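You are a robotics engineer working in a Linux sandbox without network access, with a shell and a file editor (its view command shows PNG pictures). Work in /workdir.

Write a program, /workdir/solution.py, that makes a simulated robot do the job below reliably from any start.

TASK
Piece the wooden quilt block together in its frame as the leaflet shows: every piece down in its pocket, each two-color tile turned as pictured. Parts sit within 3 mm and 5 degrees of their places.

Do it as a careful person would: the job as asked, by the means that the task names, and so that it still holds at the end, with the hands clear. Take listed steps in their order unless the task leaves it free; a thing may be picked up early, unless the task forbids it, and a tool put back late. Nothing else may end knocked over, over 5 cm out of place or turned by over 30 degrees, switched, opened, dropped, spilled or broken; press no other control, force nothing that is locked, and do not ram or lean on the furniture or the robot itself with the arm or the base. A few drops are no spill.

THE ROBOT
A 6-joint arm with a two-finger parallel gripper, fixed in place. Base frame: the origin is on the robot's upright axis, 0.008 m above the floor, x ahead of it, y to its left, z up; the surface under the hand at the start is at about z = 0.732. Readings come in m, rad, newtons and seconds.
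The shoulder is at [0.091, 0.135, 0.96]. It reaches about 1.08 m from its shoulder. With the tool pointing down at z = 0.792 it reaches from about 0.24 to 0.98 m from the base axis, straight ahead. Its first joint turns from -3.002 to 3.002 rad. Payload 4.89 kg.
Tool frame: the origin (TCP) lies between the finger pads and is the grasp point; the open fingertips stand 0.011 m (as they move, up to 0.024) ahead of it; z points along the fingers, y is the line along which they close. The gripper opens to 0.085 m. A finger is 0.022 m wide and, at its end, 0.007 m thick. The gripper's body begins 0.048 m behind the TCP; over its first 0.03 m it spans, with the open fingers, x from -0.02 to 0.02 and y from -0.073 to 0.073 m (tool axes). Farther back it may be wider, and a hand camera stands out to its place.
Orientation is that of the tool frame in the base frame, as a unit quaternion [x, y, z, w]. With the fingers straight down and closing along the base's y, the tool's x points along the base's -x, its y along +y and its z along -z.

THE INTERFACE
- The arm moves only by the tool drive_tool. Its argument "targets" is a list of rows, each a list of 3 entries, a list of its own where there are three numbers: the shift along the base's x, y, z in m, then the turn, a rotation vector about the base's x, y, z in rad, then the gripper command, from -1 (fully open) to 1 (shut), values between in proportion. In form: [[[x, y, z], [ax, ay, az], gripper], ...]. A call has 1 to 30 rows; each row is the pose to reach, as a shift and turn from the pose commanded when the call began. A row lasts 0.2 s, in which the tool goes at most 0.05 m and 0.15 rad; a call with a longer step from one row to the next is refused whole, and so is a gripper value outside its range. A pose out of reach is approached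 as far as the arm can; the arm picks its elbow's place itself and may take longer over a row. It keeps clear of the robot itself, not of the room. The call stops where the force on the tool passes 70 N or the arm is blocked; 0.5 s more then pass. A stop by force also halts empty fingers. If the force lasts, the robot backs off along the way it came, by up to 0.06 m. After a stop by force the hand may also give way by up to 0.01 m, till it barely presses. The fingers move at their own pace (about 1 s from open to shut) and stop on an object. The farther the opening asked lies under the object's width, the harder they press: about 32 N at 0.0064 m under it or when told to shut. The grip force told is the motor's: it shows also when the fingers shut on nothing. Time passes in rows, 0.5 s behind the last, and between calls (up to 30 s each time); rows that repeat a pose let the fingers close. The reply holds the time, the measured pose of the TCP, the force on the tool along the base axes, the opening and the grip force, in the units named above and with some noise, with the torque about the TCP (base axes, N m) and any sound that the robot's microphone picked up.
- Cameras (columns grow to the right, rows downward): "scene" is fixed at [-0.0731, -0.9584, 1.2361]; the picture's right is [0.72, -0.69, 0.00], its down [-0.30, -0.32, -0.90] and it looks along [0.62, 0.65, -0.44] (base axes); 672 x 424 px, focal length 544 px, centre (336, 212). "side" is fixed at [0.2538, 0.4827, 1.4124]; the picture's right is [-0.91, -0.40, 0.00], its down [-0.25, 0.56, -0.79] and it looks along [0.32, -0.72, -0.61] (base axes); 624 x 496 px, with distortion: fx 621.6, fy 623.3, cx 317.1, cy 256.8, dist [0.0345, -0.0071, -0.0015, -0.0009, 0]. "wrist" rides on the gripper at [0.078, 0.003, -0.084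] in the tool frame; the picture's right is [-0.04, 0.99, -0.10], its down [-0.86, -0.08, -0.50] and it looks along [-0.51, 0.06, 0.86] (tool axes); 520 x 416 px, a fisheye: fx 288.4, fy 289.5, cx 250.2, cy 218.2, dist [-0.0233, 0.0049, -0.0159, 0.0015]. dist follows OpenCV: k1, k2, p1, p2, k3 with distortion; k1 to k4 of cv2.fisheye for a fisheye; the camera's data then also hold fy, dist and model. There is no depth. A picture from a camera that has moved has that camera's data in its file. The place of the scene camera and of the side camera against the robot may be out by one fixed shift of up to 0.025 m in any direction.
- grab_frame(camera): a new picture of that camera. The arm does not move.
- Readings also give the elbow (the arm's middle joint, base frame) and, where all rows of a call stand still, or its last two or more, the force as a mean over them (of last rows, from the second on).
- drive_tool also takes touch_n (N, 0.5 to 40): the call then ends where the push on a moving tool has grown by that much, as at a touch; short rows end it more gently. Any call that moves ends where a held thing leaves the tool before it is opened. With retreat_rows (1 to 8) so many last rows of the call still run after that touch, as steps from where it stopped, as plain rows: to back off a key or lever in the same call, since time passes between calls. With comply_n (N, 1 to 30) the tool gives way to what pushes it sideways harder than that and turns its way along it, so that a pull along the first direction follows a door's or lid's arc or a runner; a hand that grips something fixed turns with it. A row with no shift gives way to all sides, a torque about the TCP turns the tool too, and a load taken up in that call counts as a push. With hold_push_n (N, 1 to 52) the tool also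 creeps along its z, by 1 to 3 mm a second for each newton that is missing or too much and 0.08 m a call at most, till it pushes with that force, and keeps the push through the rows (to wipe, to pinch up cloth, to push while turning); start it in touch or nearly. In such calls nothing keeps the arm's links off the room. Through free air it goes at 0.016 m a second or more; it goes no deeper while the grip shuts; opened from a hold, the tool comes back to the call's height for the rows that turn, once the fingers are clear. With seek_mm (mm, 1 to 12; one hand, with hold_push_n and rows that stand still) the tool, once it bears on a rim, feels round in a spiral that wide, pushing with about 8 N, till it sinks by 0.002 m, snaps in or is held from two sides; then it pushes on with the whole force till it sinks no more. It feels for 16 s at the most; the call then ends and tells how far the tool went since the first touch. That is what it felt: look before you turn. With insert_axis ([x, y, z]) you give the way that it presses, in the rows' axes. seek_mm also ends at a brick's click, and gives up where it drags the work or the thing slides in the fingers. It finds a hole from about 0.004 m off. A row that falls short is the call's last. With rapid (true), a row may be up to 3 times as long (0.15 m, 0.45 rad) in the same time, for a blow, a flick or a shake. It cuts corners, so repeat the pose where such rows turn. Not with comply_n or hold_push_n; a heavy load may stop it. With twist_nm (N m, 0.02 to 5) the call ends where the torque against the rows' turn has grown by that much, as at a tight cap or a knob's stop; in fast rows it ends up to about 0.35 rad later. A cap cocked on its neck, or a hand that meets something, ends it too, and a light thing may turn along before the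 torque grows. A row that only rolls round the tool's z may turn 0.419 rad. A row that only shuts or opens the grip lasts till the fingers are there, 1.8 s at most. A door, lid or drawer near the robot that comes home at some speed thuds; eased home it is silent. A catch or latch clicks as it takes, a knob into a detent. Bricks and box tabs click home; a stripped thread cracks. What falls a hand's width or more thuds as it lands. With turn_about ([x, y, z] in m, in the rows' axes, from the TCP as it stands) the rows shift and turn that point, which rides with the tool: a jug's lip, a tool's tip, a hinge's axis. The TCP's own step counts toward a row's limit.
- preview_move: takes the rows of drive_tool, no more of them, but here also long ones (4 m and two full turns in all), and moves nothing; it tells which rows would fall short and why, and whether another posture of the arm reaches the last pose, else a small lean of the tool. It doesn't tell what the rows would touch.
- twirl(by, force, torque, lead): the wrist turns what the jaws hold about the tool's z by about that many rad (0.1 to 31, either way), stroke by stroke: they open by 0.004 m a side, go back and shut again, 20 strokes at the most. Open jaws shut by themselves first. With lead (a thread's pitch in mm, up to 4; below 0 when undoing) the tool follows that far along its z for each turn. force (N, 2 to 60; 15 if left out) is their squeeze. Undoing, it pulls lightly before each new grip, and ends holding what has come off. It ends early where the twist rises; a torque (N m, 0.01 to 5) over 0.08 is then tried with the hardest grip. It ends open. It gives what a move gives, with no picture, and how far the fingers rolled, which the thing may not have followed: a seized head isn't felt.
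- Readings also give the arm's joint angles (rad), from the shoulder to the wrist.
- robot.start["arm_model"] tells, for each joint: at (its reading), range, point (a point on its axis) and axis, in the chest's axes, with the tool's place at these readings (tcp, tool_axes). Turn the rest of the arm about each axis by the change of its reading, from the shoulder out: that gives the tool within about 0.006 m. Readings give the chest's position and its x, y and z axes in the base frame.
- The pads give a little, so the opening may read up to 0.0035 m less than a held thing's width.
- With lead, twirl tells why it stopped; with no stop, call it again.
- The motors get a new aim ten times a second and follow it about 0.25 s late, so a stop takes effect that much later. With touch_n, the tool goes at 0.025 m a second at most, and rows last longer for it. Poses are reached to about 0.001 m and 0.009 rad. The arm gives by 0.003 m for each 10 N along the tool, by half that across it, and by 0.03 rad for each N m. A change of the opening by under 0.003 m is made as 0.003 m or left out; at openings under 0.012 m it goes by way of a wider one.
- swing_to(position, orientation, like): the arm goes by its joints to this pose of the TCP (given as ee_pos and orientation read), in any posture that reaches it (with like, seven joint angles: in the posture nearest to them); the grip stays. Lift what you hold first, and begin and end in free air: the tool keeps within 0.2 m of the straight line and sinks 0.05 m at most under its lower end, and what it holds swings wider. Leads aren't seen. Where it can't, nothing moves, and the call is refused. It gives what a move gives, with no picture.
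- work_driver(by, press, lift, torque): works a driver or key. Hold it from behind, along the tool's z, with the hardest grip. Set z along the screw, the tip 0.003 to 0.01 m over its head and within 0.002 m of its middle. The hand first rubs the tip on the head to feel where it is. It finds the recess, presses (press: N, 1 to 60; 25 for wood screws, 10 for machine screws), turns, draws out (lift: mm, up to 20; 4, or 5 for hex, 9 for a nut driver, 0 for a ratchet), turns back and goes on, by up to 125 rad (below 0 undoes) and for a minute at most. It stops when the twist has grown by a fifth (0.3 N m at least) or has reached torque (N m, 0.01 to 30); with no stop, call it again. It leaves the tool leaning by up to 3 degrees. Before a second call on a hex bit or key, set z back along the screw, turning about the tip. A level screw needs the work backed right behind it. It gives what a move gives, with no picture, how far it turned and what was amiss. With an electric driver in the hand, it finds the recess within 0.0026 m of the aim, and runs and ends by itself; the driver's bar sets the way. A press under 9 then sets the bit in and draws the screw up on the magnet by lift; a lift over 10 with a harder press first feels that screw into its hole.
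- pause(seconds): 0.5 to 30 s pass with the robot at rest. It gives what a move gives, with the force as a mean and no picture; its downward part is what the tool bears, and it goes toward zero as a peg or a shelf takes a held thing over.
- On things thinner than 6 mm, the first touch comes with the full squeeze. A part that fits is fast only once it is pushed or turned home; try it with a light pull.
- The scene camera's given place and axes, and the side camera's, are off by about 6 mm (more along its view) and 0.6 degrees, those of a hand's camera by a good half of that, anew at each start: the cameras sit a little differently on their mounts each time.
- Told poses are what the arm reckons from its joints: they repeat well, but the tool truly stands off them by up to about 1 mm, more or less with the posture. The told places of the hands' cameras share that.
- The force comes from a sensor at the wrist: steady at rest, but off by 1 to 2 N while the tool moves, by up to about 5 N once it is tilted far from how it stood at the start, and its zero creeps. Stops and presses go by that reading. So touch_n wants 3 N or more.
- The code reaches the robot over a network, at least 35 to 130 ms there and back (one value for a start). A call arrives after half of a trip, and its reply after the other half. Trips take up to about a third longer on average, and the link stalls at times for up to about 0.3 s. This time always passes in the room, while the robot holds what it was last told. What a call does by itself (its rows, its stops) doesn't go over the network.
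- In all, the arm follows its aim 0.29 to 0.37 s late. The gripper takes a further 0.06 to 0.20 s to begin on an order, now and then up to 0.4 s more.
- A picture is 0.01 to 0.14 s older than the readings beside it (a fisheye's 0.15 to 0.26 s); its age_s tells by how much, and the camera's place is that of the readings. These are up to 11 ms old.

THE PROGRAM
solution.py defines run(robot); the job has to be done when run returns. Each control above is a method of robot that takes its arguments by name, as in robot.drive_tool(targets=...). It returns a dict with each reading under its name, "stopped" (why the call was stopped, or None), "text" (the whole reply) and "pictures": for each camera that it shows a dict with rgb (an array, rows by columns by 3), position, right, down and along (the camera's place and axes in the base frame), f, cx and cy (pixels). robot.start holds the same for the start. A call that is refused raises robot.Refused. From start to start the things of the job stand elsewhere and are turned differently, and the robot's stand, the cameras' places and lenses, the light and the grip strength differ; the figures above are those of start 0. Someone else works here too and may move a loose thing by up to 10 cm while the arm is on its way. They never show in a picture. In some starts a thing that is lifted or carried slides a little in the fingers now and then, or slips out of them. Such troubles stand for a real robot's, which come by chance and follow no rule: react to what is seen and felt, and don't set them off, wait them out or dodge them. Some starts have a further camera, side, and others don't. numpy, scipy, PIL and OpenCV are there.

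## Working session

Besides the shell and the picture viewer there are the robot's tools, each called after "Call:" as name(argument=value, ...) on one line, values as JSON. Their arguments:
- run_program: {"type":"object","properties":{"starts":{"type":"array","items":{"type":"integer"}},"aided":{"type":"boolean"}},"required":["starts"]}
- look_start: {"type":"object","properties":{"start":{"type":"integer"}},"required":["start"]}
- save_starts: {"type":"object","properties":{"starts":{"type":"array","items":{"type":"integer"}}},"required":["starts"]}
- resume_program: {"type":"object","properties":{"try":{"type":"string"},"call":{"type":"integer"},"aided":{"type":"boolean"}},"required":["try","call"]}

Start 0 reads:
clock: 0.0
ee_pos: [0.5598, 0.0236, 1.0308]
orientation: [-0.001, 1.0, 0.0, 0.001]
force: [0.0, 0.0, 0.0]
ft_torque: [0.0, 0.0, 0.0]
finger_gap: 0.0853
gripper_force: 0.1
joint angles: [-0.225, 0.014, 0.0, 1.847, 1.862, 1.569, -0.225]
elbow: [0.0678, 0.005, 1.385]
chest position: [0.0001, 0.0, 0.96]
chest axes: [[1.0, 0.0, 0.0], [0.0, 1.0, 0.0], [0.0, 0.0, 1.0]]
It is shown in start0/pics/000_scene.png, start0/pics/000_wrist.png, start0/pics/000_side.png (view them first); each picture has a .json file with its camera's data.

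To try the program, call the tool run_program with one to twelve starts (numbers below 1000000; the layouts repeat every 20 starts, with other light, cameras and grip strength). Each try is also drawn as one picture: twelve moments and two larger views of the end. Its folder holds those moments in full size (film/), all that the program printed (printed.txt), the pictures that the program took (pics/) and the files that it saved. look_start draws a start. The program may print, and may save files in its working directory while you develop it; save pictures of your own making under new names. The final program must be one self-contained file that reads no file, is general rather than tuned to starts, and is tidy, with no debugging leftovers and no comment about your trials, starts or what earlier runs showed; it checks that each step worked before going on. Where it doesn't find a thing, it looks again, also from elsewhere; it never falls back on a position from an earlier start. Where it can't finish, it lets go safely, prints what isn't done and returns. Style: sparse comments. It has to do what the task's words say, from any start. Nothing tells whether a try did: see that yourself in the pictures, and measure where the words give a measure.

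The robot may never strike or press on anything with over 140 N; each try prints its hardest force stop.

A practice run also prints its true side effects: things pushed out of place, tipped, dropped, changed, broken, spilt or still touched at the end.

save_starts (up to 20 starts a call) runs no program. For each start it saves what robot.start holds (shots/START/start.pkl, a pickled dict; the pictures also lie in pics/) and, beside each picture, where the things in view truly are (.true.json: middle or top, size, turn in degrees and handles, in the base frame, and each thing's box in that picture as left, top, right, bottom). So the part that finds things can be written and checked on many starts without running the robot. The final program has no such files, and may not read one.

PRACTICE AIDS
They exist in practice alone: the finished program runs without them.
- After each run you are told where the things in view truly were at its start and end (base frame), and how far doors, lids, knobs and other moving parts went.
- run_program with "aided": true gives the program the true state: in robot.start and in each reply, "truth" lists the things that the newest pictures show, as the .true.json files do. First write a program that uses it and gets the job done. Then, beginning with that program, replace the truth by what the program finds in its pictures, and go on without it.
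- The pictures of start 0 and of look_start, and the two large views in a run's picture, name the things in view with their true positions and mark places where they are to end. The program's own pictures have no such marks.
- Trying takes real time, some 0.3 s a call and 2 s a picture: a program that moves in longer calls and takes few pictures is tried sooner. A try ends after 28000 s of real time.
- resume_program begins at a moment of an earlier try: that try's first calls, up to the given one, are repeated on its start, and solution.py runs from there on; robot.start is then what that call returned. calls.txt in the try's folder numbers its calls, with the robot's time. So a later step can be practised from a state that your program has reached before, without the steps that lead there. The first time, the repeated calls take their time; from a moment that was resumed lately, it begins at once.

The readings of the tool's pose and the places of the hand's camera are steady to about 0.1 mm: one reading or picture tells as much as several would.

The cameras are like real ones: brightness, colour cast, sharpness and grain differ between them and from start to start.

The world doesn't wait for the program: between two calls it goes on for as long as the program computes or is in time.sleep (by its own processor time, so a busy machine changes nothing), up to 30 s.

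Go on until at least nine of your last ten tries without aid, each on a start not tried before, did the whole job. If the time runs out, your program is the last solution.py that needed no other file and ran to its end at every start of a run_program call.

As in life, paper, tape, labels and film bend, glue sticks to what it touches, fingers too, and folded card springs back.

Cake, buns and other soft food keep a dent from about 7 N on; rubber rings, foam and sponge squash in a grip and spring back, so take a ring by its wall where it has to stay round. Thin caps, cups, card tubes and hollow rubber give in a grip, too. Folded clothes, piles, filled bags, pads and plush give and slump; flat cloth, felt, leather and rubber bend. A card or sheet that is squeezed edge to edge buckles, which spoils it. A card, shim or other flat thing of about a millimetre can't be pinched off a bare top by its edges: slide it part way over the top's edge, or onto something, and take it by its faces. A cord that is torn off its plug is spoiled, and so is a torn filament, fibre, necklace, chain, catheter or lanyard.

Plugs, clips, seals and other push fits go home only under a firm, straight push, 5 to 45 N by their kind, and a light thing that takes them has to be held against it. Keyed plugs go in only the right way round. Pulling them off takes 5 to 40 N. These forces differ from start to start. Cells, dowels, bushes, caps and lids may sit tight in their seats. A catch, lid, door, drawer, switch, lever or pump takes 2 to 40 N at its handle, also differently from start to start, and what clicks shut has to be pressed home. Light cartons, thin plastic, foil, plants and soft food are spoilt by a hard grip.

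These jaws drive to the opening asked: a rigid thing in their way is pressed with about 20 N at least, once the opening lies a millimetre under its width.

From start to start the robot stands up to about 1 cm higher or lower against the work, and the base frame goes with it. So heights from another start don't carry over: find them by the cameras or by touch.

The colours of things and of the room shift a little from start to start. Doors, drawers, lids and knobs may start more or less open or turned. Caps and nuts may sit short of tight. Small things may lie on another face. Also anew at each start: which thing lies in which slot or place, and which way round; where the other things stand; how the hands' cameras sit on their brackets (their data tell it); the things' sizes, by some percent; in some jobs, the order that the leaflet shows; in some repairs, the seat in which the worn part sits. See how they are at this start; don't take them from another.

```bash
cd /workdir; ls -laR . | head -50; cat start0/pics/*.json; nproc; python -c "import cv2,scipy,numpy;print(cv2.__version__,scipy.__version__,numpy.__version__)"
```

```text
.:
total 16
drwxr-xr-x  4 agent agent 4096 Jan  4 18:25 .
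drwxr-xr-x 22 root  root  4096 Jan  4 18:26 ..
drwxr-xr-x  2 agent agent 4096 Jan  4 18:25 pics
drwxr-xr-x  3 agent agent 4096 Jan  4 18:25 start0

./pics:
total 8
drwxr-xr-x 2 agent agent 4096 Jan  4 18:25 .
drwxr-xr-x 4 agent agent 4096 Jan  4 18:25 ..

./start0:
total 12
drwxr-xr-x 3 agent agent 4096 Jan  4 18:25 .
drwxr-xr-x 4 agent agent 4096 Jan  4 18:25 ..
drwxr-xr-x 2 agent agent 4096 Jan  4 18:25 pics

./start0/pics:
total 1316
drwxr-xr-x 2 agent agent   4096 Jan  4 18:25 .
drwxr-xr-x 3 agent agent   4096 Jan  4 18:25 ..
-rw-r--r-- 1 agent agent    199 Jan  1  1970 000_scene.json
-rw-r--r-- 1 agent agent 489007 Jan  1  1970 000_scene.png
-rw-r--r-- 1 agent agent    279 Jan  1  1970 000_side.json
-rw-r--r-- 1 agent agent 491557 Jan  1  1970 000_side.png
-rw-r--r-- 1 agent agent    275 Jan  1  1970 000_wrist.json
-rw-r--r-- 1 agent agent 338224 Jan  1  1970 000_wrist.png
{"position": [-0.0731, -0.9584, 1.2361], "right": [0.7248, -0.6889, 0.0], "down": [-0.3017, -0.3174, -0.899], "along": [0.6193, 0.6516, -0.4379], "f": 544.2, "cx": 336.0, "cy": 212.0, "age_s": 0.088}{"position": [0.2538, 0.4827, 1.4124], "right": [-0.9144, -0.4048, 0.0], "down": [-0.2488, 0.5621, -0.7887], "along": [0.3192, -0.7212, -0.6147], "f": 621.6, "cx": 317.1, "cy": 256.8, "fy": 623.3, "dist": [0.0345, -0.0071, -0.0015, -0.0009, 0], "model": "radial", "age_s": 0.114}{"position": [0.4812, 0.0274, 1.1139], "right": [0.0395, 0.9944, 0.0971], "down": [0.8598, -0.0833, 0.5038], "along": [0.5091, 0.0636, -0.8584], "f": 288.4, "cx": 250.2, "cy": 218.2, "fy": 289.5, "dist": [-0.0233, 0.0049, -0.0159, 0.0015], "model": "fisheye", "age_s": 0.187}2
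4.12.0 1.16.1 2.3.5
```

View /workdir/start0/pics/000_scene.png

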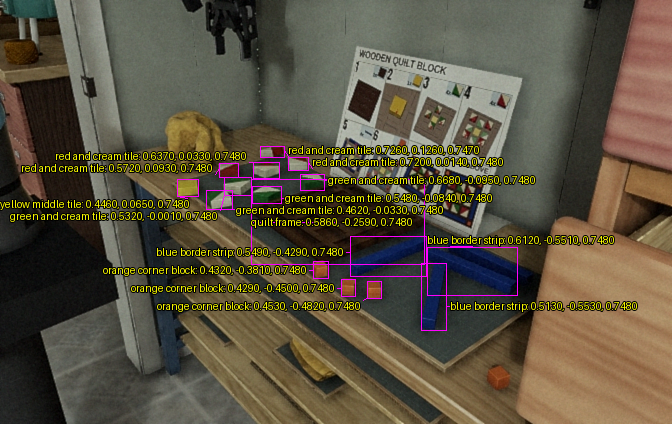

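View /workdir/start0/pics/000_wrist.png

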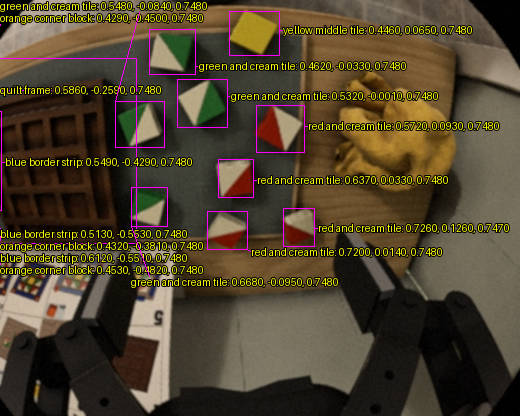

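View /workdir/start0/pics/000_side.png

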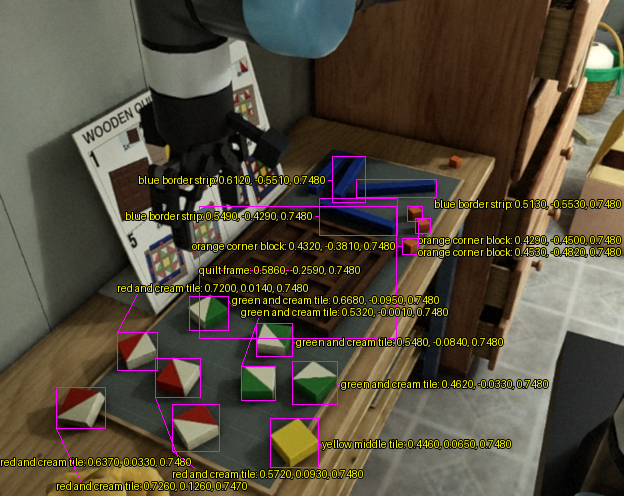

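Call:
save_starts(starts=[0,1,2,3,4,5,6,7,8,9,10,11,12,13,14,15,16,17,18,19])

```text
shots/0: start.pkl, pics/000_scene.true.json, pics/000_wrist.true.json, pics/000_side.true.json
shots/1: start.pkl, pics/000_scene.true.json, pics/000_wrist.true.json, pics/000_side.true.json
shots/2: start.pkl, pics/000_scene.true.json, pics/000_wrist.true.json, pics/000_side.true.json
shots/3: start.pkl, pics/000_scene.true.json, pics/000_wrist.true.json, pics/000_side.true.json
shots/4: start.pkl, pics/000_scene.true.json, pics/000_wrist.true.json, pics/000_side.true.json
shots/5: start.pkl, pics/000_scene.true.json, pics/000_wrist.true.json, pics/000_side.true.json
shots/6: start.pkl, pics/000_scene.true.json, pics/000_wrist.true.json, pics/000_side.true.json
shots/7: start.pkl, pics/000_scene.true.json, pics/000_wrist.true.json, pics/000_side.true.json
shots/8: start.pkl, pics/000_scene.true.json, pics/000_wrist.true.json, pics/000_side.true.json
shots/9: start.pkl, pics/000_scene.true.json, pics/000_wrist.true.json, pics/000_side.true.json
shots/10: start.pkl, pics/000_scene.true.json, pics/000_wrist.true.json, pics/000_side.true.json
shots/11: start.pkl, pics/000_scene.true.json, pics/000_wrist.true.json, pics/000_side.true.json
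shots/12: start.pkl, pics/000_scene.true.json, pics/000_wrist.true.json, pics/000_side.true.json
shots/13: start.pkl, pics/000_scene.true.json, pics/000_wrist.true.json, pics/000_side.true.json
shots/14: start.pkl, pics/000_scene.true.json, pics/000_wrist.true.json, pics/000_side.true.json
shots/15: start.pkl, pics/000_scene.true.json, pics/000_wrist.true.json, pics/000_side.true.json
shots/16: start.pkl, pics/000_scene.true.json, pics/000_wrist.true.json, pics/000_side.true.json
shots/17: start.pkl, pics/000_scene.true.json, pics/000_wrist.true.json, pics/000_side.true.json
shots/18: start.pkl, pics/000_scene.true.json, pics/000_wrist.true.json, pics/000_side.true.json
shots/19: start.pkl, pics/000_scene.true.json, pics/000_wrist.true.json, pics/000_side.true.json
```

```bash
cd /workdir; ls -R shots/0 pics | head -40; cat shots/0/pics/*side.true.json
```

```text
pics:

shots/0:
pics
start.pkl

shots/0/pics:
000_scene.json
000_scene.png
000_scene.true.json
000_side.json
000_side.png
000_side.true.json
000_wrist.json
000_wrist.png
000_wrist.true.json
{"time_s": 0.0, "things": [{"name": "quilt frame", "centre": [0.586, -0.259, 0.748], "size": [0.243, 0.243, 0.019], "yaw": -97.0, "tilt": 0, "foot_top_z": [0.739, 0.758], "box": [199, 206, 396, 338]}, {"name": "yellow middle tile", "centre": [0.446, 0.065, 0.748], "size": [0.043, 0.043, 0.019], "yaw": -29.0, "tilt": 0, "foot_top_z": [0.739, 0.758], "box": [270, 418, 318, 467]}, {"name": "green and cream tile", "centre": [0.462, -0.033, 0.748], "size": [0.043, 0.043, 0.019], "yaw": -107.0, "tilt": 0, "foot_top_z": [0.739, 0.758], "box": [292, 361, 337, 404]}, {"name": "red and cream tile", "centre": [0.637, 0.033, 0.748], "size": [0.043, 0.043, 0.019], "yaw": -177.0, "tilt": 0, "foot_top_z": [0.739, 0.758], "box": [155, 358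, 200, 397]}, {"name": "blue border strip", "centre": [0.549, -0.429, 0.748], "size": [0.157, 0.02, 0.019], "yaw": -8.0, "tilt": 0, "foot_top_z": [0.739, 0.758], "box": [319, 198, 397, 235]}, {"name": "orange corner block", "centre": [0.429, -0.45, 0.748], "size": [0.02, 0.02, 0.019], "yaw": -140.0, "tilt": 0, "foot_top_z": [0.739, 0.758], "box": [415, 218, 430, 233]}, {"name": "green and cream tile", "centre": [0.548, -0.084, 0.748], "size": [0.043, 0.043, 0.019], "yaw": 13.0, "tilt": 0, "foot_top_z": [0.739, 0.758], "box": [256, 323, 292, 356]}, {"name": "red and cream tile", "centre": [0.572, 0.093, 0.748], "size": [0.043, 0.043, 0.019], "yaw": 58.0, "tilt": 0, "foot_top_z": [0.739, 0.758], "box": [172, 404, 219, 451]}, {"name": "blue border strip", "centre": [0.513, -0.553, 0.748], "size": [0.157, 0.02, 0.019], "yaw": 31.0, "tilt": 0, "foot_top_z": [0.739, 0.758], "box": [356, 179, 436, 197]}, {"name": "orange corner block", "centre": [0.432, -0.381, 0.748], "size": [0.02, 0.02, 0.019], "yaw": -111.0, "tilt": 0, "foot_top_z": [0.739, 0.758], "box": [402, 238, 417, 254]}, {"name": "green and cream tile", "centre": [0.532, -0.001, 0.748], "size": [0.043, 0.043, 0.019], "yaw": -157.0, "tilt": 0, "foot_top_z": [0.739, 0.758], "box": [241, 366, 275, 400]}, {"name": "red and cream tile", "centre": [0.726, 0.126, 0.747], "size": [0.043, 0.043, 0.019], "yaw": 101.0, "tilt": 15, "foot_top_z": [0.731, 0.763], "box": [56, 387, 105, 428]}, {"name": "blue border strip", "centre": [0.612, -0.551, 0.748], "size": [0.157, 0.02, 0.019], "yaw": 93.0, "tilt": 0, "foot_top_z": [0.739, 0.758], "box": [332, 156, 365, 202]}, {"name": "orange corner block", "centre": [0.453, -0.482, 0.748], "size": [0.02, 0.02, 0.019], "yaw": 139.0, "tilt": 0, "foot_top_z": [0.739, 0.758], "box": [407, 206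, 422, 221]}, {"name": "green and cream tile", "centre": [0.668, -0.095, 0.748], "size": [0.043, 0.043, 0.019], "yaw": -23.0, "tilt": 0, "foot_top_z": [0.739, 0.758], "box": [189, 296, 228, 330]}, {"name": "red and cream tile", "centre": [0.72, 0.014, 0.748], "size": [0.043, 0.043, 0.019], "yaw": 145.0, "tilt": 0, "foot_top_z": [0.739, 0.758], "box": [117, 332, 157, 370]}]}
```

```bash
cd /workdir; cat > insp.py <<'E'
import pickle,json,cv2,numpy as np,glob
s=pickle.load(open('shots/0/start.pkl','rb'))
for k,v in s.items():
    if k!='pictures': print(k,v)
for k,v in s['pictures'].items(): print(k,{a:b for a,b in v.items() if a!='rgb'})
for i in range(20):
    s=pickle.load(open(f'shots/{i}/start.pkl','rb'))
    print('==',i,s['ee_pos'],s['orientation'],{k:(v['rgb'].shape,v['f']) for k,v in s['pictures'].items()})
    T={}
    for f in glob.glob(f'shots/{i}/pics/*.true.json'):
        for t in json.load(open(f))['things']:
            T[(t['name'],tuple(t['centre']))]=t
    print(len(T))
    for k in sorted(T):
        t=T[k]
        if i<3 or t['tilt'] or 'frame' in t['name'] or t['name'].split()[-1] not in('tile','strip','block'): print('  ',{a:b for a,b in t.items() if a!='box'})
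for cam in('scene','side','wrist'):
  for g in range(5):
    ims=[cv2.imread(f'shots/{i}/pics/000_{cam}.png') for i in range(4*g,4*g+4)]
    cv2.imwrite(f'/tmp/m_{cam}{g}.png',np.vstack([np.hstack(ims[:2]),np.hstack(ims[2:])]))
E
python insp.py
```

```text
stopped None
text clock: 0.0
ee_pos: [0.5598, 0.0236, 1.0308]
orientation: [-0.001, 1.0, 0.0, 0.001]
force: [0.0, 0.0, 0.0]
ft_torque: [0.0, 0.0, 0.0]
finger_gap: 0.0853
gripper_force: 0.1
joint angles: [-0.225, 0.014, 0.0, 1.847, 1.862, 1.569, -0.225]
elbow: [0.0678, 0.005, 1.385]
chest position: [0.0001, 0.0, 0.96]
chest axes: [[1.0, 0.0, 0.0], [0.0, 1.0, 0.0], [0.0, 0.0, 1.0]]
clock 0.0
ee_pos [0.5598, 0.0236, 1.0308]
orientation [-0.001, 1.0, 0.0, 0.001]
force [0.0, 0.0, 0.0]
ft_torque [0.0, 0.0, 0.0]
finger_gap 0.0853
gripper_force 0.1
joint angles [-0.225, 0.014, 0.0, 1.847, 1.862, 1.569, -0.225]
elbow [0.0678, 0.005, 1.385]
chest position [0.0001, 0.0, 0.96]
chest axes [[1.0, 0.0, 0.0], [0.0, 1.0, 0.0], [0.0, 0.0, 1.0]]
arm_model {'at': [-0.22462, 0.01466, 0.0, 1.84673, 1.86296, 1.56992, -0.22602], 'range': [[-2.96706, 2.96706], [-1.65806, 1.95477], [0.0, 0.0], [0.03491, 2.86234], [-1.15192, 4.76475], [-2.96706, 2.96706], [-3.05433, 3.05433]], 'point': [[0.06, 0.0, 0.0], [0.0907, 0.1345, 0.0], [0.0907, 0.1345, 0.0], [0.0676, 0.0054, 0.425], [0.4338, -0.0782, 0.3126], [0.462, 0.0456, 0.3126], [0.5597, 0.0234, 0.2128]], 'axis': [[0.0, 0.0, 1.0], [0.2227, 0.9749, 0.0], [0.0, 0.0, 0.0], [0.2227, 0.9749, 0.0], [-0.2227, -0.9749, 0.0], [-0.9749, 0.2227, -0.0015], [0.0017, 0.0005, -1.0]], 'slides': [False, False, False, False, False, False, False], 'tcp': [0.5599, 0.0235, 0.0707], 'tool_axes': [[-1.0, -0.0014, -0.0017], [-0.0014, 1.0, 0.0005], [0.0017, 0.0005, -1.0]]}
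scene {'position': array([-0.0731, -0.9584,  1.2361]), 'right': array([ 0.7248, -0.6889,  0.    ]), 'down': array([-0.3017, -0.3174, -0.899 ]), 'along': array([ 0.6193,  0.6516, -0.4379]), 'f': 544.2, 'cx': 336.0, 'cy': 212.0, 'age_s': 0.088}
wrist {'position': array([0.4812, 0.0274, 1.1139]), 'right': array([0.0395, 0.9944, 0.0971]), 'down': array([ 0.8598, -0.0833,  0.5038]), 'along': array([ 0.5091,  0.0636, -0.8584]), 'f': 288.4, 'cx': 250.2, 'cy': 218.2, 'fy': 289.5, 'dist': array([-0.0233,  0.0049, -0.0159,  0.0015]), 'model': 'fisheye', 'age_s': 0.187}
side {'position': array([0.2538, 0.4827, 1.4124]), 'right': array([-0.9144, -0.4048,  0.    ]), 'down': array([-0.2488,  0.5621, -0.7887]), 'along': array([ 0.3192, -0.7212, -0.6147]), 'f': 621.6, 'cx': 317.1, 'cy': 256.8, 'fy': 623.3, 'dist': array([ 0.0345, -0.0071, -0.0015, -0.0009,  0.    ]), 'model': 'radial', 'age_s': 0.114}
== 0 [0.5598, 0.0236, 1.0308] [-0.001, 1.0, 0.0, 0.001] {'scene': ((424, 672, 3), 544.2), 'wrist': ((416, 520, 3), 288.4), 'side': ((496, 624, 3), 621.6)}
16
   {'name': 'blue border strip', 'centre': [0.513, -0.553, 0.748], 'size': [0.157, 0.02, 0.019], 'yaw': 31.0, 'tilt': 0, 'foot_top_z': [0.739, 0.758]}
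   {'name': 'blue border strip', 'centre': [0.549, -0.429, 0.748], 'size': [0.157, 0.02, 0.019], 'yaw': -8.0, 'tilt': 0, 'foot_top_z': [0.739, 0.758]}
   {'name': 'blue border strip', 'centre': [0.612, -0.551, 0.748], 'size': [0.157, 0.02, 0.019], 'yaw': 93.0, 'tilt': 0, 'foot_top_z': [0.739, 0.758]}
   {'name': 'green and cream tile', 'centre': [0.462, -0.033, 0.748], 'size': [0.043, 0.043, 0.019], 'yaw': -107.0, 'tilt': 0, 'foot_top_z': [0.739, 0.758]}
   {'name': 'green and cream tile', 'centre': [0.532, -0.001, 0.748], 'size': [0.043, 0.043, 0.019], 'yaw': -157.0, 'tilt': 0, 'foot_top_z': [0.739, 0.758]}
   {'name': 'green and cream tile', 'centre': [0.548, -0.084, 0.748], 'size': [0.043, 0.043, 0.019], 'yaw': 13.0, 'tilt': 0, 'foot_top_z': [0.739, 0.758]}
   {'name': 'green and cream tile', 'centre': [0.668, -0.095, 0.748], 'size': [0.043, 0.043, 0.019], 'yaw': -23.0, 'tilt': 0, 'foot_top_z': [0.739, 0.758]}
   {'name': 'orange corner block', 'centre': [0.429, -0.45, 0.748], 'size': [0.02, 0.02, 0.019], 'yaw': -140.0, 'tilt': 0, 'foot_top_z': [0.739, 0.758]}
   {'name': 'orange corner block', 'centre': [0.432, -0.381, 0.748], 'size': [0.02, 0.02, 0.019], 'yaw': -111.0, 'tilt': 0, 'foot_top_z': [0.739, 0.758]}
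   {'name': 'orange corner block', 'centre': [0.453, -0.482, 0.748], 'size': [0.02, 0.02, 0.019], 'yaw': 139.0, 'tilt': 0, 'foot_top_z': [0.739, 0.758]}
   {'name': 'quilt frame', 'centre': [0.586, -0.259, 0.748], 'size': [0.243, 0.243, 0.019], 'yaw': -97.0, 'tilt': 0, 'foot_top_z': [0.739, 0.758]}
   {'name': 'red and cream tile', 'centre': [0.572, 0.093, 0.748], 'size': [0.043, 0.043, 0.019], 'yaw': 58.0, 'tilt': 0, 'foot_top_z': [0.739, 0.758]}
   {'name': 'red and cream tile', 'centre': [0.637, 0.033, 0.748], 'size': [0.043, 0.043, 0.019], 'yaw': -177.0, 'tilt': 0, 'foot_top_z': [0.739, 0.758]}
   {'name': 'red and cream tile', 'centre': [0.72, 0.014, 0.748], 'size': [0.043, 0.043, 0.019], 'yaw': 145.0, 'tilt': 0, 'foot_top_z': [0.739, 0.758]}
   {'name': 'red and cream tile', 'centre': [0.726, 0.126, 0.747], 'size': [0.043, 0.043, 0.019], 'yaw': 101.0, 'tilt': 15, 'foot_top_z': [0.731, 0.763]}
   {'name': 'yellow middle tile', 'centre': [0.446, 0.065, 0.748], 'size': [0.043, 0.043, 0.019], 'yaw': -29.0, 'tilt': 0, 'foot_top_z': [0.739, 0.758]}
== 1 [0.3369, -0.2785, 1.0512] [0.0, 1.0, 0.0, -0.001] {'scene': ((424, 672, 3), 582.5), 'wrist': ((416, 520, 3), 264.5), 'side': ((496, 624, 3), 683.7)}
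16
   {'name': 'blue border strip', 'centre': [0.491, -0.441, 0.751], 'size': [0.155, 0.019, 0.018], 'yaw': 98.0, 'tilt': 0, 'foot_top_z': [0.742, 0.76]}
   {'name': 'blue border strip', 'centre': [0.559, -0.493, 0.751], 'size': [0.155, 0.019, 0.018], 'yaw': 117.0, 'tilt': 0, 'foot_top_z': [0.742, 0.76]}
   {'name': 'blue border strip', 'centre': [0.61, -0.45, 0.751], 'size': [0.155, 0.019, 0.018], 'yaw': 91.0, 'tilt': 0, 'foot_top_z': [0.742, 0.76]}
   {'name': 'green and cream tile', 'centre': [0.427, 0.088, 0.751], 'size': [0.043, 0.043, 0.018], 'yaw': 138.0, 'tilt': 0, 'foot_top_z': [0.742, 0.76]}
   {'name': 'green and cream tile', 'centre': [0.506, 0.096, 0.751], 'size': [0.043, 0.043, 0.018], 'yaw': -156.0, 'tilt': 0, 'foot_top_z': [0.742, 0.76]}
   {'name': 'green and cream tile', 'centre': [0.687, -0.005, 0.751], 'size': [0.043, 0.043, 0.018], 'yaw': -174.0, 'tilt': 0, 'foot_top_z': [0.742, 0.76]}
   {'name': 'green and cream tile', 'centre': [0.735, 0.212, 0.751], 'size': [0.043, 0.043, 0.018], 'yaw': -130.0, 'tilt': 0, 'foot_top_z': [0.742, 0.76]}
   {'name': 'orange corner block', 'centre': [0.428, -0.406, 0.751], 'size': [0.019, 0.019, 0.018], 'yaw': -101.0, 'tilt': 0, 'foot_top_z': [0.742, 0.76]}
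   {'name': 'orange corner block', 'centre': [0.498, -0.31, 0.751], 'size': [0.019, 0.019, 0.018], 'yaw': 85.0, 'tilt': 0, 'foot_top_z': [0.742, 0.76]}
   {'name': 'orange corner block', 'centre': [0.609, -0.329, 0.751], 'size': [0.019, 0.019, 0.018], 'yaw': -78.0, 'tilt': 0, 'foot_top_z': [0.742, 0.76]}
   {'name': 'quilt frame', 'centre': [0.588, -0.167, 0.751], 'size': [0.24, 0.24, 0.018], 'yaw': -93.0, 'tilt': 0, 'foot_top_z': [0.742, 0.76]}
   {'name': 'red and cream tile', 'centre': [0.421, -0.136, 0.751], 'size': [0.043, 0.043, 0.018], 'yaw': -122.0, 'tilt': 0, 'foot_top_z': [0.742, 0.76]}
   {'name': 'red and cream tile', 'centre': [0.56, 0.214, 0.751], 'size': [0.043, 0.043, 0.018], 'yaw': -39.0, 'tilt': 0, 'foot_top_z': [0.742, 0.76]}
   {'name': 'red and cream tile', 'centre': [0.627, 0.066, 0.751], 'size': [0.043, 0.043, 0.018], 'yaw': -11.0, 'tilt': 0, 'foot_top_z': [0.742, 0.76]}
   {'name': 'red and cream tile', 'centre': [0.696, 0.083, 0.751], 'size': [0.043, 0.043, 0.018], 'yaw': -150.0, 'tilt': 0, 'foot_top_z': [0.742, 0.76]}
   {'name': 'yellow middle tile', 'centre': [0.583, 0.0, 0.751], 'size': [0.043, 0.043, 0.018], 'yaw': -58.0, 'tilt': 0, 'foot_top_z': [0.742, 0.76]}
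== 2 [0.45, -0.4431, 1.0014] [-0.001, 1.0, 0.0, 0.0] {'scene': ((424, 672, 3), 582.5), 'wrist': ((416, 520, 3), 275.2), 'side': ((496, 624, 3), 546.6)}
16
   {'name': 'blue border strip', 'centre': [0.451, -0.345, 0.752], 'size': [0.148, 0.019, 0.018], 'yaw': 91.0, 'tilt': 0, 'foot_top_z': [0.743, 0.761]}
   {'name': 'blue border strip', 'centre': [0.496, -0.361, 0.752], 'size': [0.148, 0.019, 0.018], 'yaw': 102.0, 'tilt': 0, 'foot_top_z': [0.743, 0.761]}
   {'name': 'blue border strip', 'centre': [0.556, -0.352, 0.752], 'size': [0.148, 0.019, 0.018], 'yaw': 97.0, 'tilt': 0, 'foot_top_z': [0.743, 0.761]}
   {'name': 'green and cream tile', 'centre': [0.396, 0.306, 0.752], 'size': [0.041, 0.041, 0.018], 'yaw': 30.0, 'tilt': 0, 'foot_top_z': [0.743, 0.761]}
   {'name': 'green and cream tile', 'centre': [0.47, 0.299, 0.752], 'size': [0.041, 0.041, 0.018], 'yaw': 114.0, 'tilt': 0, 'foot_top_z': [0.743, 0.761]}
   {'name': 'green and cream tile', 'centre': [0.542, 0.186, 0.752], 'size': [0.041, 0.041, 0.018], 'yaw': 21.0, 'tilt': 0, 'foot_top_z': [0.743, 0.761]}
   {'name': 'green and cream tile', 'centre': [0.709, 0.234, 0.744], 'size': [0.041, 0.041, 0.018], 'yaw': -139.0, 'tilt': 0, 'foot_top_z': [0.735, 0.753]}
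   {'name': 'orange corner block', 'centre': [0.376, -0.238, 0.752], 'size': [0.019, 0.019, 0.018], 'yaw': -21.0, 'tilt': 0, 'foot_top_z': [0.743, 0.761]}
   {'name': 'orange corner block', 'centre': [0.38, -0.366, 0.752], 'size': [0.019, 0.019, 0.018], 'yaw': 137.0, 'tilt': 0, 'foot_top_z': [0.743, 0.761]}
   {'name': 'orange corner block', 'centre': [0.408, -0.331, 0.752], 'size': [0.019, 0.019, 0.018], 'yaw': -70.0, 'tilt': 0, 'foot_top_z': [0.743, 0.761]}
   {'name': 'quilt frame', 'centre': [0.508, -0.093, 0.752], 'size': [0.229, 0.229, 0.018], 'yaw': -102.0, 'tilt': 0, 'foot_top_z': [0.743, 0.761]}
   {'name': 'red and cream tile', 'centre': [0.325, -0.056, 0.749], 'size': [0.041, 0.041, 0.018], 'yaw': -78.0, 'tilt': 14, 'foot_top_z': [0.735, 0.764]}
   {'name': 'red and cream tile', 'centre': [0.363, 0.182, 0.752], 'size': [0.041, 0.041, 0.018], 'yaw': -21.0, 'tilt': 0, 'foot_top_z': [0.743, 0.761]}
   {'name': 'red and cream tile', 'centre': [0.462, 0.238, 0.752], 'size': [0.041, 0.041, 0.018], 'yaw': 111.0, 'tilt': 0, 'foot_top_z': [0.743, 0.761]}
   {'name': 'red and cream tile', 'centre': [0.509, 0.104, 0.752], 'size': [0.041, 0.041, 0.018], 'yaw': 159.0, 'tilt': 0, 'foot_top_z': [0.743, 0.761]}
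   {'name': 'yellow middle tile', 'centre': [0.529, 0.338, 0.748], 'size': [0.041, 0.041, 0.018], 'yaw': 72.0, 'tilt': 10, 'foot_top_z': [0.735, 0.761]}
== 3 [0.4177, -0.1114, 1.011] [0.0, 1.0, -0.002, 0.0] {'scene': ((424, 672, 3), 582.5), 'wrist': ((416, 520, 3), 275.5), 'side': ((496, 624, 3), 581.1)}
16
   {'name': 'quilt frame', 'centre': [0.647, -0.146, 0.749], 'size': [0.245, 0.245, 0.019], 'yaw': -98.0, 'tilt': 0, 'foot_top_z': [0.74, 0.758]}
   {'name': 'red and cream tile', 'centre': [0.781, 0.27, 0.746], 'size': [0.043, 0.043, 0.019], 'yaw': -29.0, 'tilt': 9, 'foot_top_z': [0.732, 0.759]}
   {'name': 'yellow middle tile', 'centre': [0.481, 0.135, 0.747], 'size': [0.043, 0.043, 0.019], 'yaw': -172.0, 'tilt': 15, 'foot_top_z': [0.732, 0.763]}
== 4 [0.3641, -0.3479, 1.0852] [-0.001, 1.0, -0.001, 0.0] {'scene': ((424, 672, 3), 582.5), 'wrist': ((416, 520, 3), 256.3), 'side': ((496, 624, 3), 604.9)}
16
   {'name': 'green and cream tile', 'centre': [0.813, 0.165, 0.759], 'size': [0.041, 0.041, 0.018], 'yaw': 105.0, 'tilt': 13, 'foot_top_z': [0.746, 0.772]}
   {'name': 'quilt frame', 'centre': [0.644, -0.133, 0.763], 'size': [0.23, 0.23, 0.018], 'yaw': -94.0, 'tilt': 0, 'foot_top_z': [0.754, 0.772]}
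== 5 [0.3822, -0.4305, 1.0123] [-0.001, 1.0, -0.001, -0.001] {'scene': ((424, 672, 3), 509.2), 'wrist': ((416, 520, 3), 286.5), 'side': ((496, 624, 3), 499.4)}
16
   {'name': 'green and cream tile', 'centre': [0.518, 0.129, 0.749], 'size': [0.047, 0.047, 0.02], 'yaw': -53.0, 'tilt': 9, 'foot_top_z': [0.734, 0.764]}
   {'name': 'green and cream tile', 'centre': [0.802, -0.014, 0.749], 'size': [0.047, 0.047, 0.02], 'yaw': -71.0, 'tilt': 11, 'foot_top_z': [0.734, 0.763]}
   {'name': 'quilt frame', 'centre': [0.613, -0.252, 0.753], 'size': [0.262, 0.262, 0.02], 'yaw': 88.0, 'tilt': 0, 'foot_top_z': [0.743, 0.763]}
== 6 [0.3475, -0.2576, 1.0964] [0.001, 1.0, 0.0, 0.0] {'scene': ((424, 672, 3), 570.9), 'wrist': ((416, 520, 3), 267.8), 'side': ((496, 624, 3), 489.1)}
16
   {'name': 'quilt frame', 'centre': [0.461, -0.304, 0.764], 'size': [0.254, 0.254, 0.019], 'yaw': -97.0, 'tilt': 0, 'foot_top_z': [0.754, 0.774]}
   {'name': 'red and cream tile', 'centre': [0.349, 0.119, 0.761], 'size': [0.045, 0.045, 0.019], 'yaw': -19.0, 'tilt': 9, 'foot_top_z': [0.747, 0.775]}
== 7 [0.4869, -0.2035, 0.9936] [0.0, 1.0, -0.001, 0.0] {'scene': ((424, 672, 3), 577.1), 'wrist': ((416, 520, 3), 253.4), 'side': ((496, 624, 3), 535.7)}
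16
   {'name': 'green and cream tile', 'centre': [0.796, 0.187, 0.755], 'size': [0.044, 0.044, 0.019], 'yaw': -114.0, 'tilt': 13, 'foot_top_z': [0.741, 0.77]}
   {'name': 'quilt frame', 'centre': [0.63, -0.193, 0.758], 'size': [0.248, 0.248, 0.019], 'yaw': -93.0, 'tilt': 0, 'foot_top_z': [0.749, 0.768]}
   {'name': 'red and cream tile', 'centre': [0.531, 0.22, 0.755], 'size': [0.044, 0.044, 0.019], 'yaw': 137.0, 'tilt': 12, 'foot_top_z': [0.741, 0.769]}
== 8 [0.493, -0.2086, 1.012] [0.0, 1.0, -0.001, 0.0] {'scene': ((424, 672, 3), 582.5), 'wrist': ((416, 520, 3), 279.2), 'side': ((496, 624, 3), 584.9)}
16
   {'name': 'quilt frame', 'centre': [0.564, -0.192, 0.754], 'size': [0.24, 0.24, 0.018], 'yaw': -94.0, 'tilt': 0, 'foot_top_z': [0.745, 0.763]}
== 9 [0.4559, -0.132, 1.0666] [-0.001, 1.0, -0.001, 0.0] {'scene': ((424, 672, 3), 582.5), 'wrist': ((416, 520, 3), 272.4), 'side': ((496, 624, 3), 573.1)}
16
   {'name': 'quilt frame', 'centre': [0.489, -0.141, 0.751], 'size': [0.262, 0.262, 0.02], 'yaw': -97.0, 'tilt': 0, 'foot_top_z': [0.741, 0.761]}
   {'name': 'red and cream tile', 'centre': [0.318, -0.081, 0.75], 'size': [0.046, 0.046, 0.02], 'yaw': -165.0, 'tilt': 14, 'foot_top_z': [0.733, 0.767]}
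== 10 [0.6112, 0.1458, 1.0509] [0.0, 1.0, -0.001, 0.0] {'scene': ((424, 672, 3), 582.5), 'wrist': ((416, 520, 3), 275.6), 'side': ((496, 624, 3), 620.7)}
16
   {'name': 'green and cream tile', 'centre': [0.71, 0.351, 0.762], 'size': [0.047, 0.047, 0.02], 'yaw': -73.0, 'tilt': 10, 'foot_top_z': [0.747, 0.777]}
   {'name': 'quilt frame', 'centre': [0.604, -0.053, 0.765], 'size': [0.262, 0.262, 0.02], 'yaw': -90.0, 'tilt': 0, 'foot_top_z': [0.755, 0.775]}
   {'name': 'red and cream tile', 'centre': [0.563, 0.353, 0.762], 'size': [0.047, 0.047, 0.02], 'yaw': 163.0, 'tilt': 9, 'foot_top_z': [0.747, 0.776]}
== 11 [0.5546, 0.0805, 1.0052] [-0.001, 1.0, 0.0, 0.001] {'scene': ((424, 672, 3), 582.5), 'wrist': ((416, 520, 3), 289.4), 'side': ((496, 624, 3), 676.9)}
16
   {'name': 'green and cream tile', 'centre': [0.72, 0.174, 0.76], 'size': [0.042, 0.042, 0.018], 'yaw': -38.0, 'tilt': 13, 'foot_top_z': [0.745, 0.776]}
   {'name': 'quilt frame', 'centre': [0.56, -0.152, 0.762], 'size': [0.237, 0.237, 0.018], 'yaw': -79.0, 'tilt': 0, 'foot_top_z': [0.753, 0.771]}
== 12 [0.1364, -0.5584, 1.0746] [0.0, 1.0, -0.001, 0.0] {'scene': ((424, 672, 3), 582.5), 'wrist': ((416, 520, 3), 269.5), 'side': ((496, 624, 3), 655.8)}
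16
   {'name': 'green and cream tile', 'centre': [0.796, 0.113, 0.749], 'size': [0.045, 0.045, 0.019], 'yaw': -131.0, 'tilt': 11, 'foot_top_z': [0.735, 0.763]}
   {'name': 'quilt frame', 'centre': [0.653, -0.282, 0.753], 'size': [0.251, 0.251, 0.019], 'yaw': -93.0, 'tilt': 0, 'foot_top_z': [0.744, 0.763]}
== 13 [0.5609, -0.0059, 1.0843] [-0.001, 1.0, 0.0, 0.001] {'scene': ((424, 672, 3), 582.5), 'wrist': ((416, 520, 3), 284.6), 'side': ((496, 624, 3), 670.2)}
16
   {'name': 'quilt frame', 'centre': [0.658, -0.221, 0.759], 'size': [0.242, 0.242, 0.019], 'yaw': -96.0, 'tilt': 0, 'foot_top_z': [0.75, 0.768]}
== 14 [0.5096, -0.332, 1.045] [0.0, 1.0, 0.0, -0.001] {'scene': ((424, 672, 3), 548.6), 'wrist': ((416, 520, 3), 281.4), 'side': ((496, 624, 3), 690.5)}
16
   {'name': 'quilt frame', 'centre': [0.669, -0.061, 0.753], 'size': [0.241, 0.241, 0.018], 'yaw': -84.0, 'tilt': 0, 'foot_top_z': [0.744, 0.763]}
== 15 [0.4195, -0.3705, 1.0928] [0.0, 1.0, 0.001, -0.001] {'scene': ((424, 672, 3), 582.5), 'wrist': ((416, 520, 3), 259.8), 'side': ((496, 624, 3), 562.9)}
16
   {'name': 'green and cream tile', 'centre': [0.466, 0.178, 0.757], 'size': [0.041, 0.041, 0.018], 'yaw': -121.0, 'tilt': 16, 'foot_top_z': [0.74, 0.773]}
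   {'name': 'quilt frame', 'centre': [0.674, -0.18, 0.757], 'size': [0.231, 0.231, 0.018], 'yaw': -91.0, 'tilt': 0, 'foot_top_z': [0.748, 0.766]}
   {'name': 'red and cream tile', 'centre': [0.741, 0.199, 0.756], 'size': [0.041, 0.041, 0.018], 'yaw': -78.0, 'tilt': 17, 'foot_top_z': [0.74, 0.771]}
== 16 [0.4593, -0.1991, 1.0883] [0.0, 1.0, -0.001, 0.0] {'scene': ((424, 672, 3), 570.7), 'wrist': ((416, 520, 3), 283.7), 'side': ((496, 624, 3), 676.9)}
16
   {'name': 'green and cream tile', 'centre': [0.508, 0.154, 0.761], 'size': [0.046, 0.046, 0.02], 'yaw': -19.0, 'tilt': 13, 'foot_top_z': [0.745, 0.776]}
   {'name': 'quilt frame', 'centre': [0.5, -0.255, 0.763], 'size': [0.26, 0.26, 0.02], 'yaw': -95.0, 'tilt': 0, 'foot_top_z': [0.753, 0.773]}
== 17 [0.5598, -0.0304, 1.0487] [0.0, 1.0, 0.0, 0.0] {'scene': ((424, 672, 3), 582.5), 'wrist': ((416, 520, 3), 285.5), 'side': ((496, 624, 3), 663.6)}
16
   {'name': 'quilt frame', 'centre': [0.657, -0.165, 0.762], 'size': [0.246, 0.246, 0.019], 'yaw': -85.0, 'tilt': 0, 'foot_top_z': [0.752, 0.771]}
   {'name': 'red and cream tile', 'centre': [0.533, 0.235, 0.758], 'size': [0.044, 0.044, 0.019], 'yaw': 41.0, 'tilt': 8, 'foot_top_z': [0.744, 0.772]}
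== 18 [0.5545, 0.2077, 1.0588] [0.002, 1.0, 0.001, -0.002] {'scene': ((424, 672, 3), 523.8), 'wrist': ((416, 520, 3), 273.8), 'side': ((496, 624, 3), 659.5)}
16
   {'name': 'green and cream tile', 'centre': [0.766, 0.176, 0.746], 'size': [0.043, 0.043, 0.019], 'yaw': -111.0, 'tilt': 11, 'foot_top_z': [0.732, 0.761]}
   {'name': 'quilt frame', 'centre': [0.628, -0.087, 0.749], 'size': [0.243, 0.243, 0.019], 'yaw': -83.0, 'tilt': 0, 'foot_top_z': [0.74, 0.759]}
== 19 [0.5068, 0.0411, 1.0174] [0.0, 1.0, 0.0, 0.0] {'scene': ((424, 672, 3), 557.3), 'wrist': ((416, 520, 3), 267.1), 'side': ((496, 624, 3), 690.5)}
16
   {'name': 'green and cream tile', 'centre': [0.356, 0.206, 0.745], 'size': [0.043, 0.043, 0.019], 'yaw': 0.0, 'tilt': 13, 'foot_top_z': [0.73, 0.759]}
   {'name': 'green and cream tile', 'centre': [0.516, 0.218, 0.745], 'size': [0.043, 0.043, 0.019], 'yaw': -120.0, 'tilt': 11, 'foot_top_z': [0.73, 0.76]}
   {'name': 'quilt frame', 'centre': [0.548, -0.191, 0.748], 'size': [0.245, 0.245, 0.019], 'yaw': -84.0, 'tilt': 0, 'foot_top_z': [0.738, 0.757]}
```

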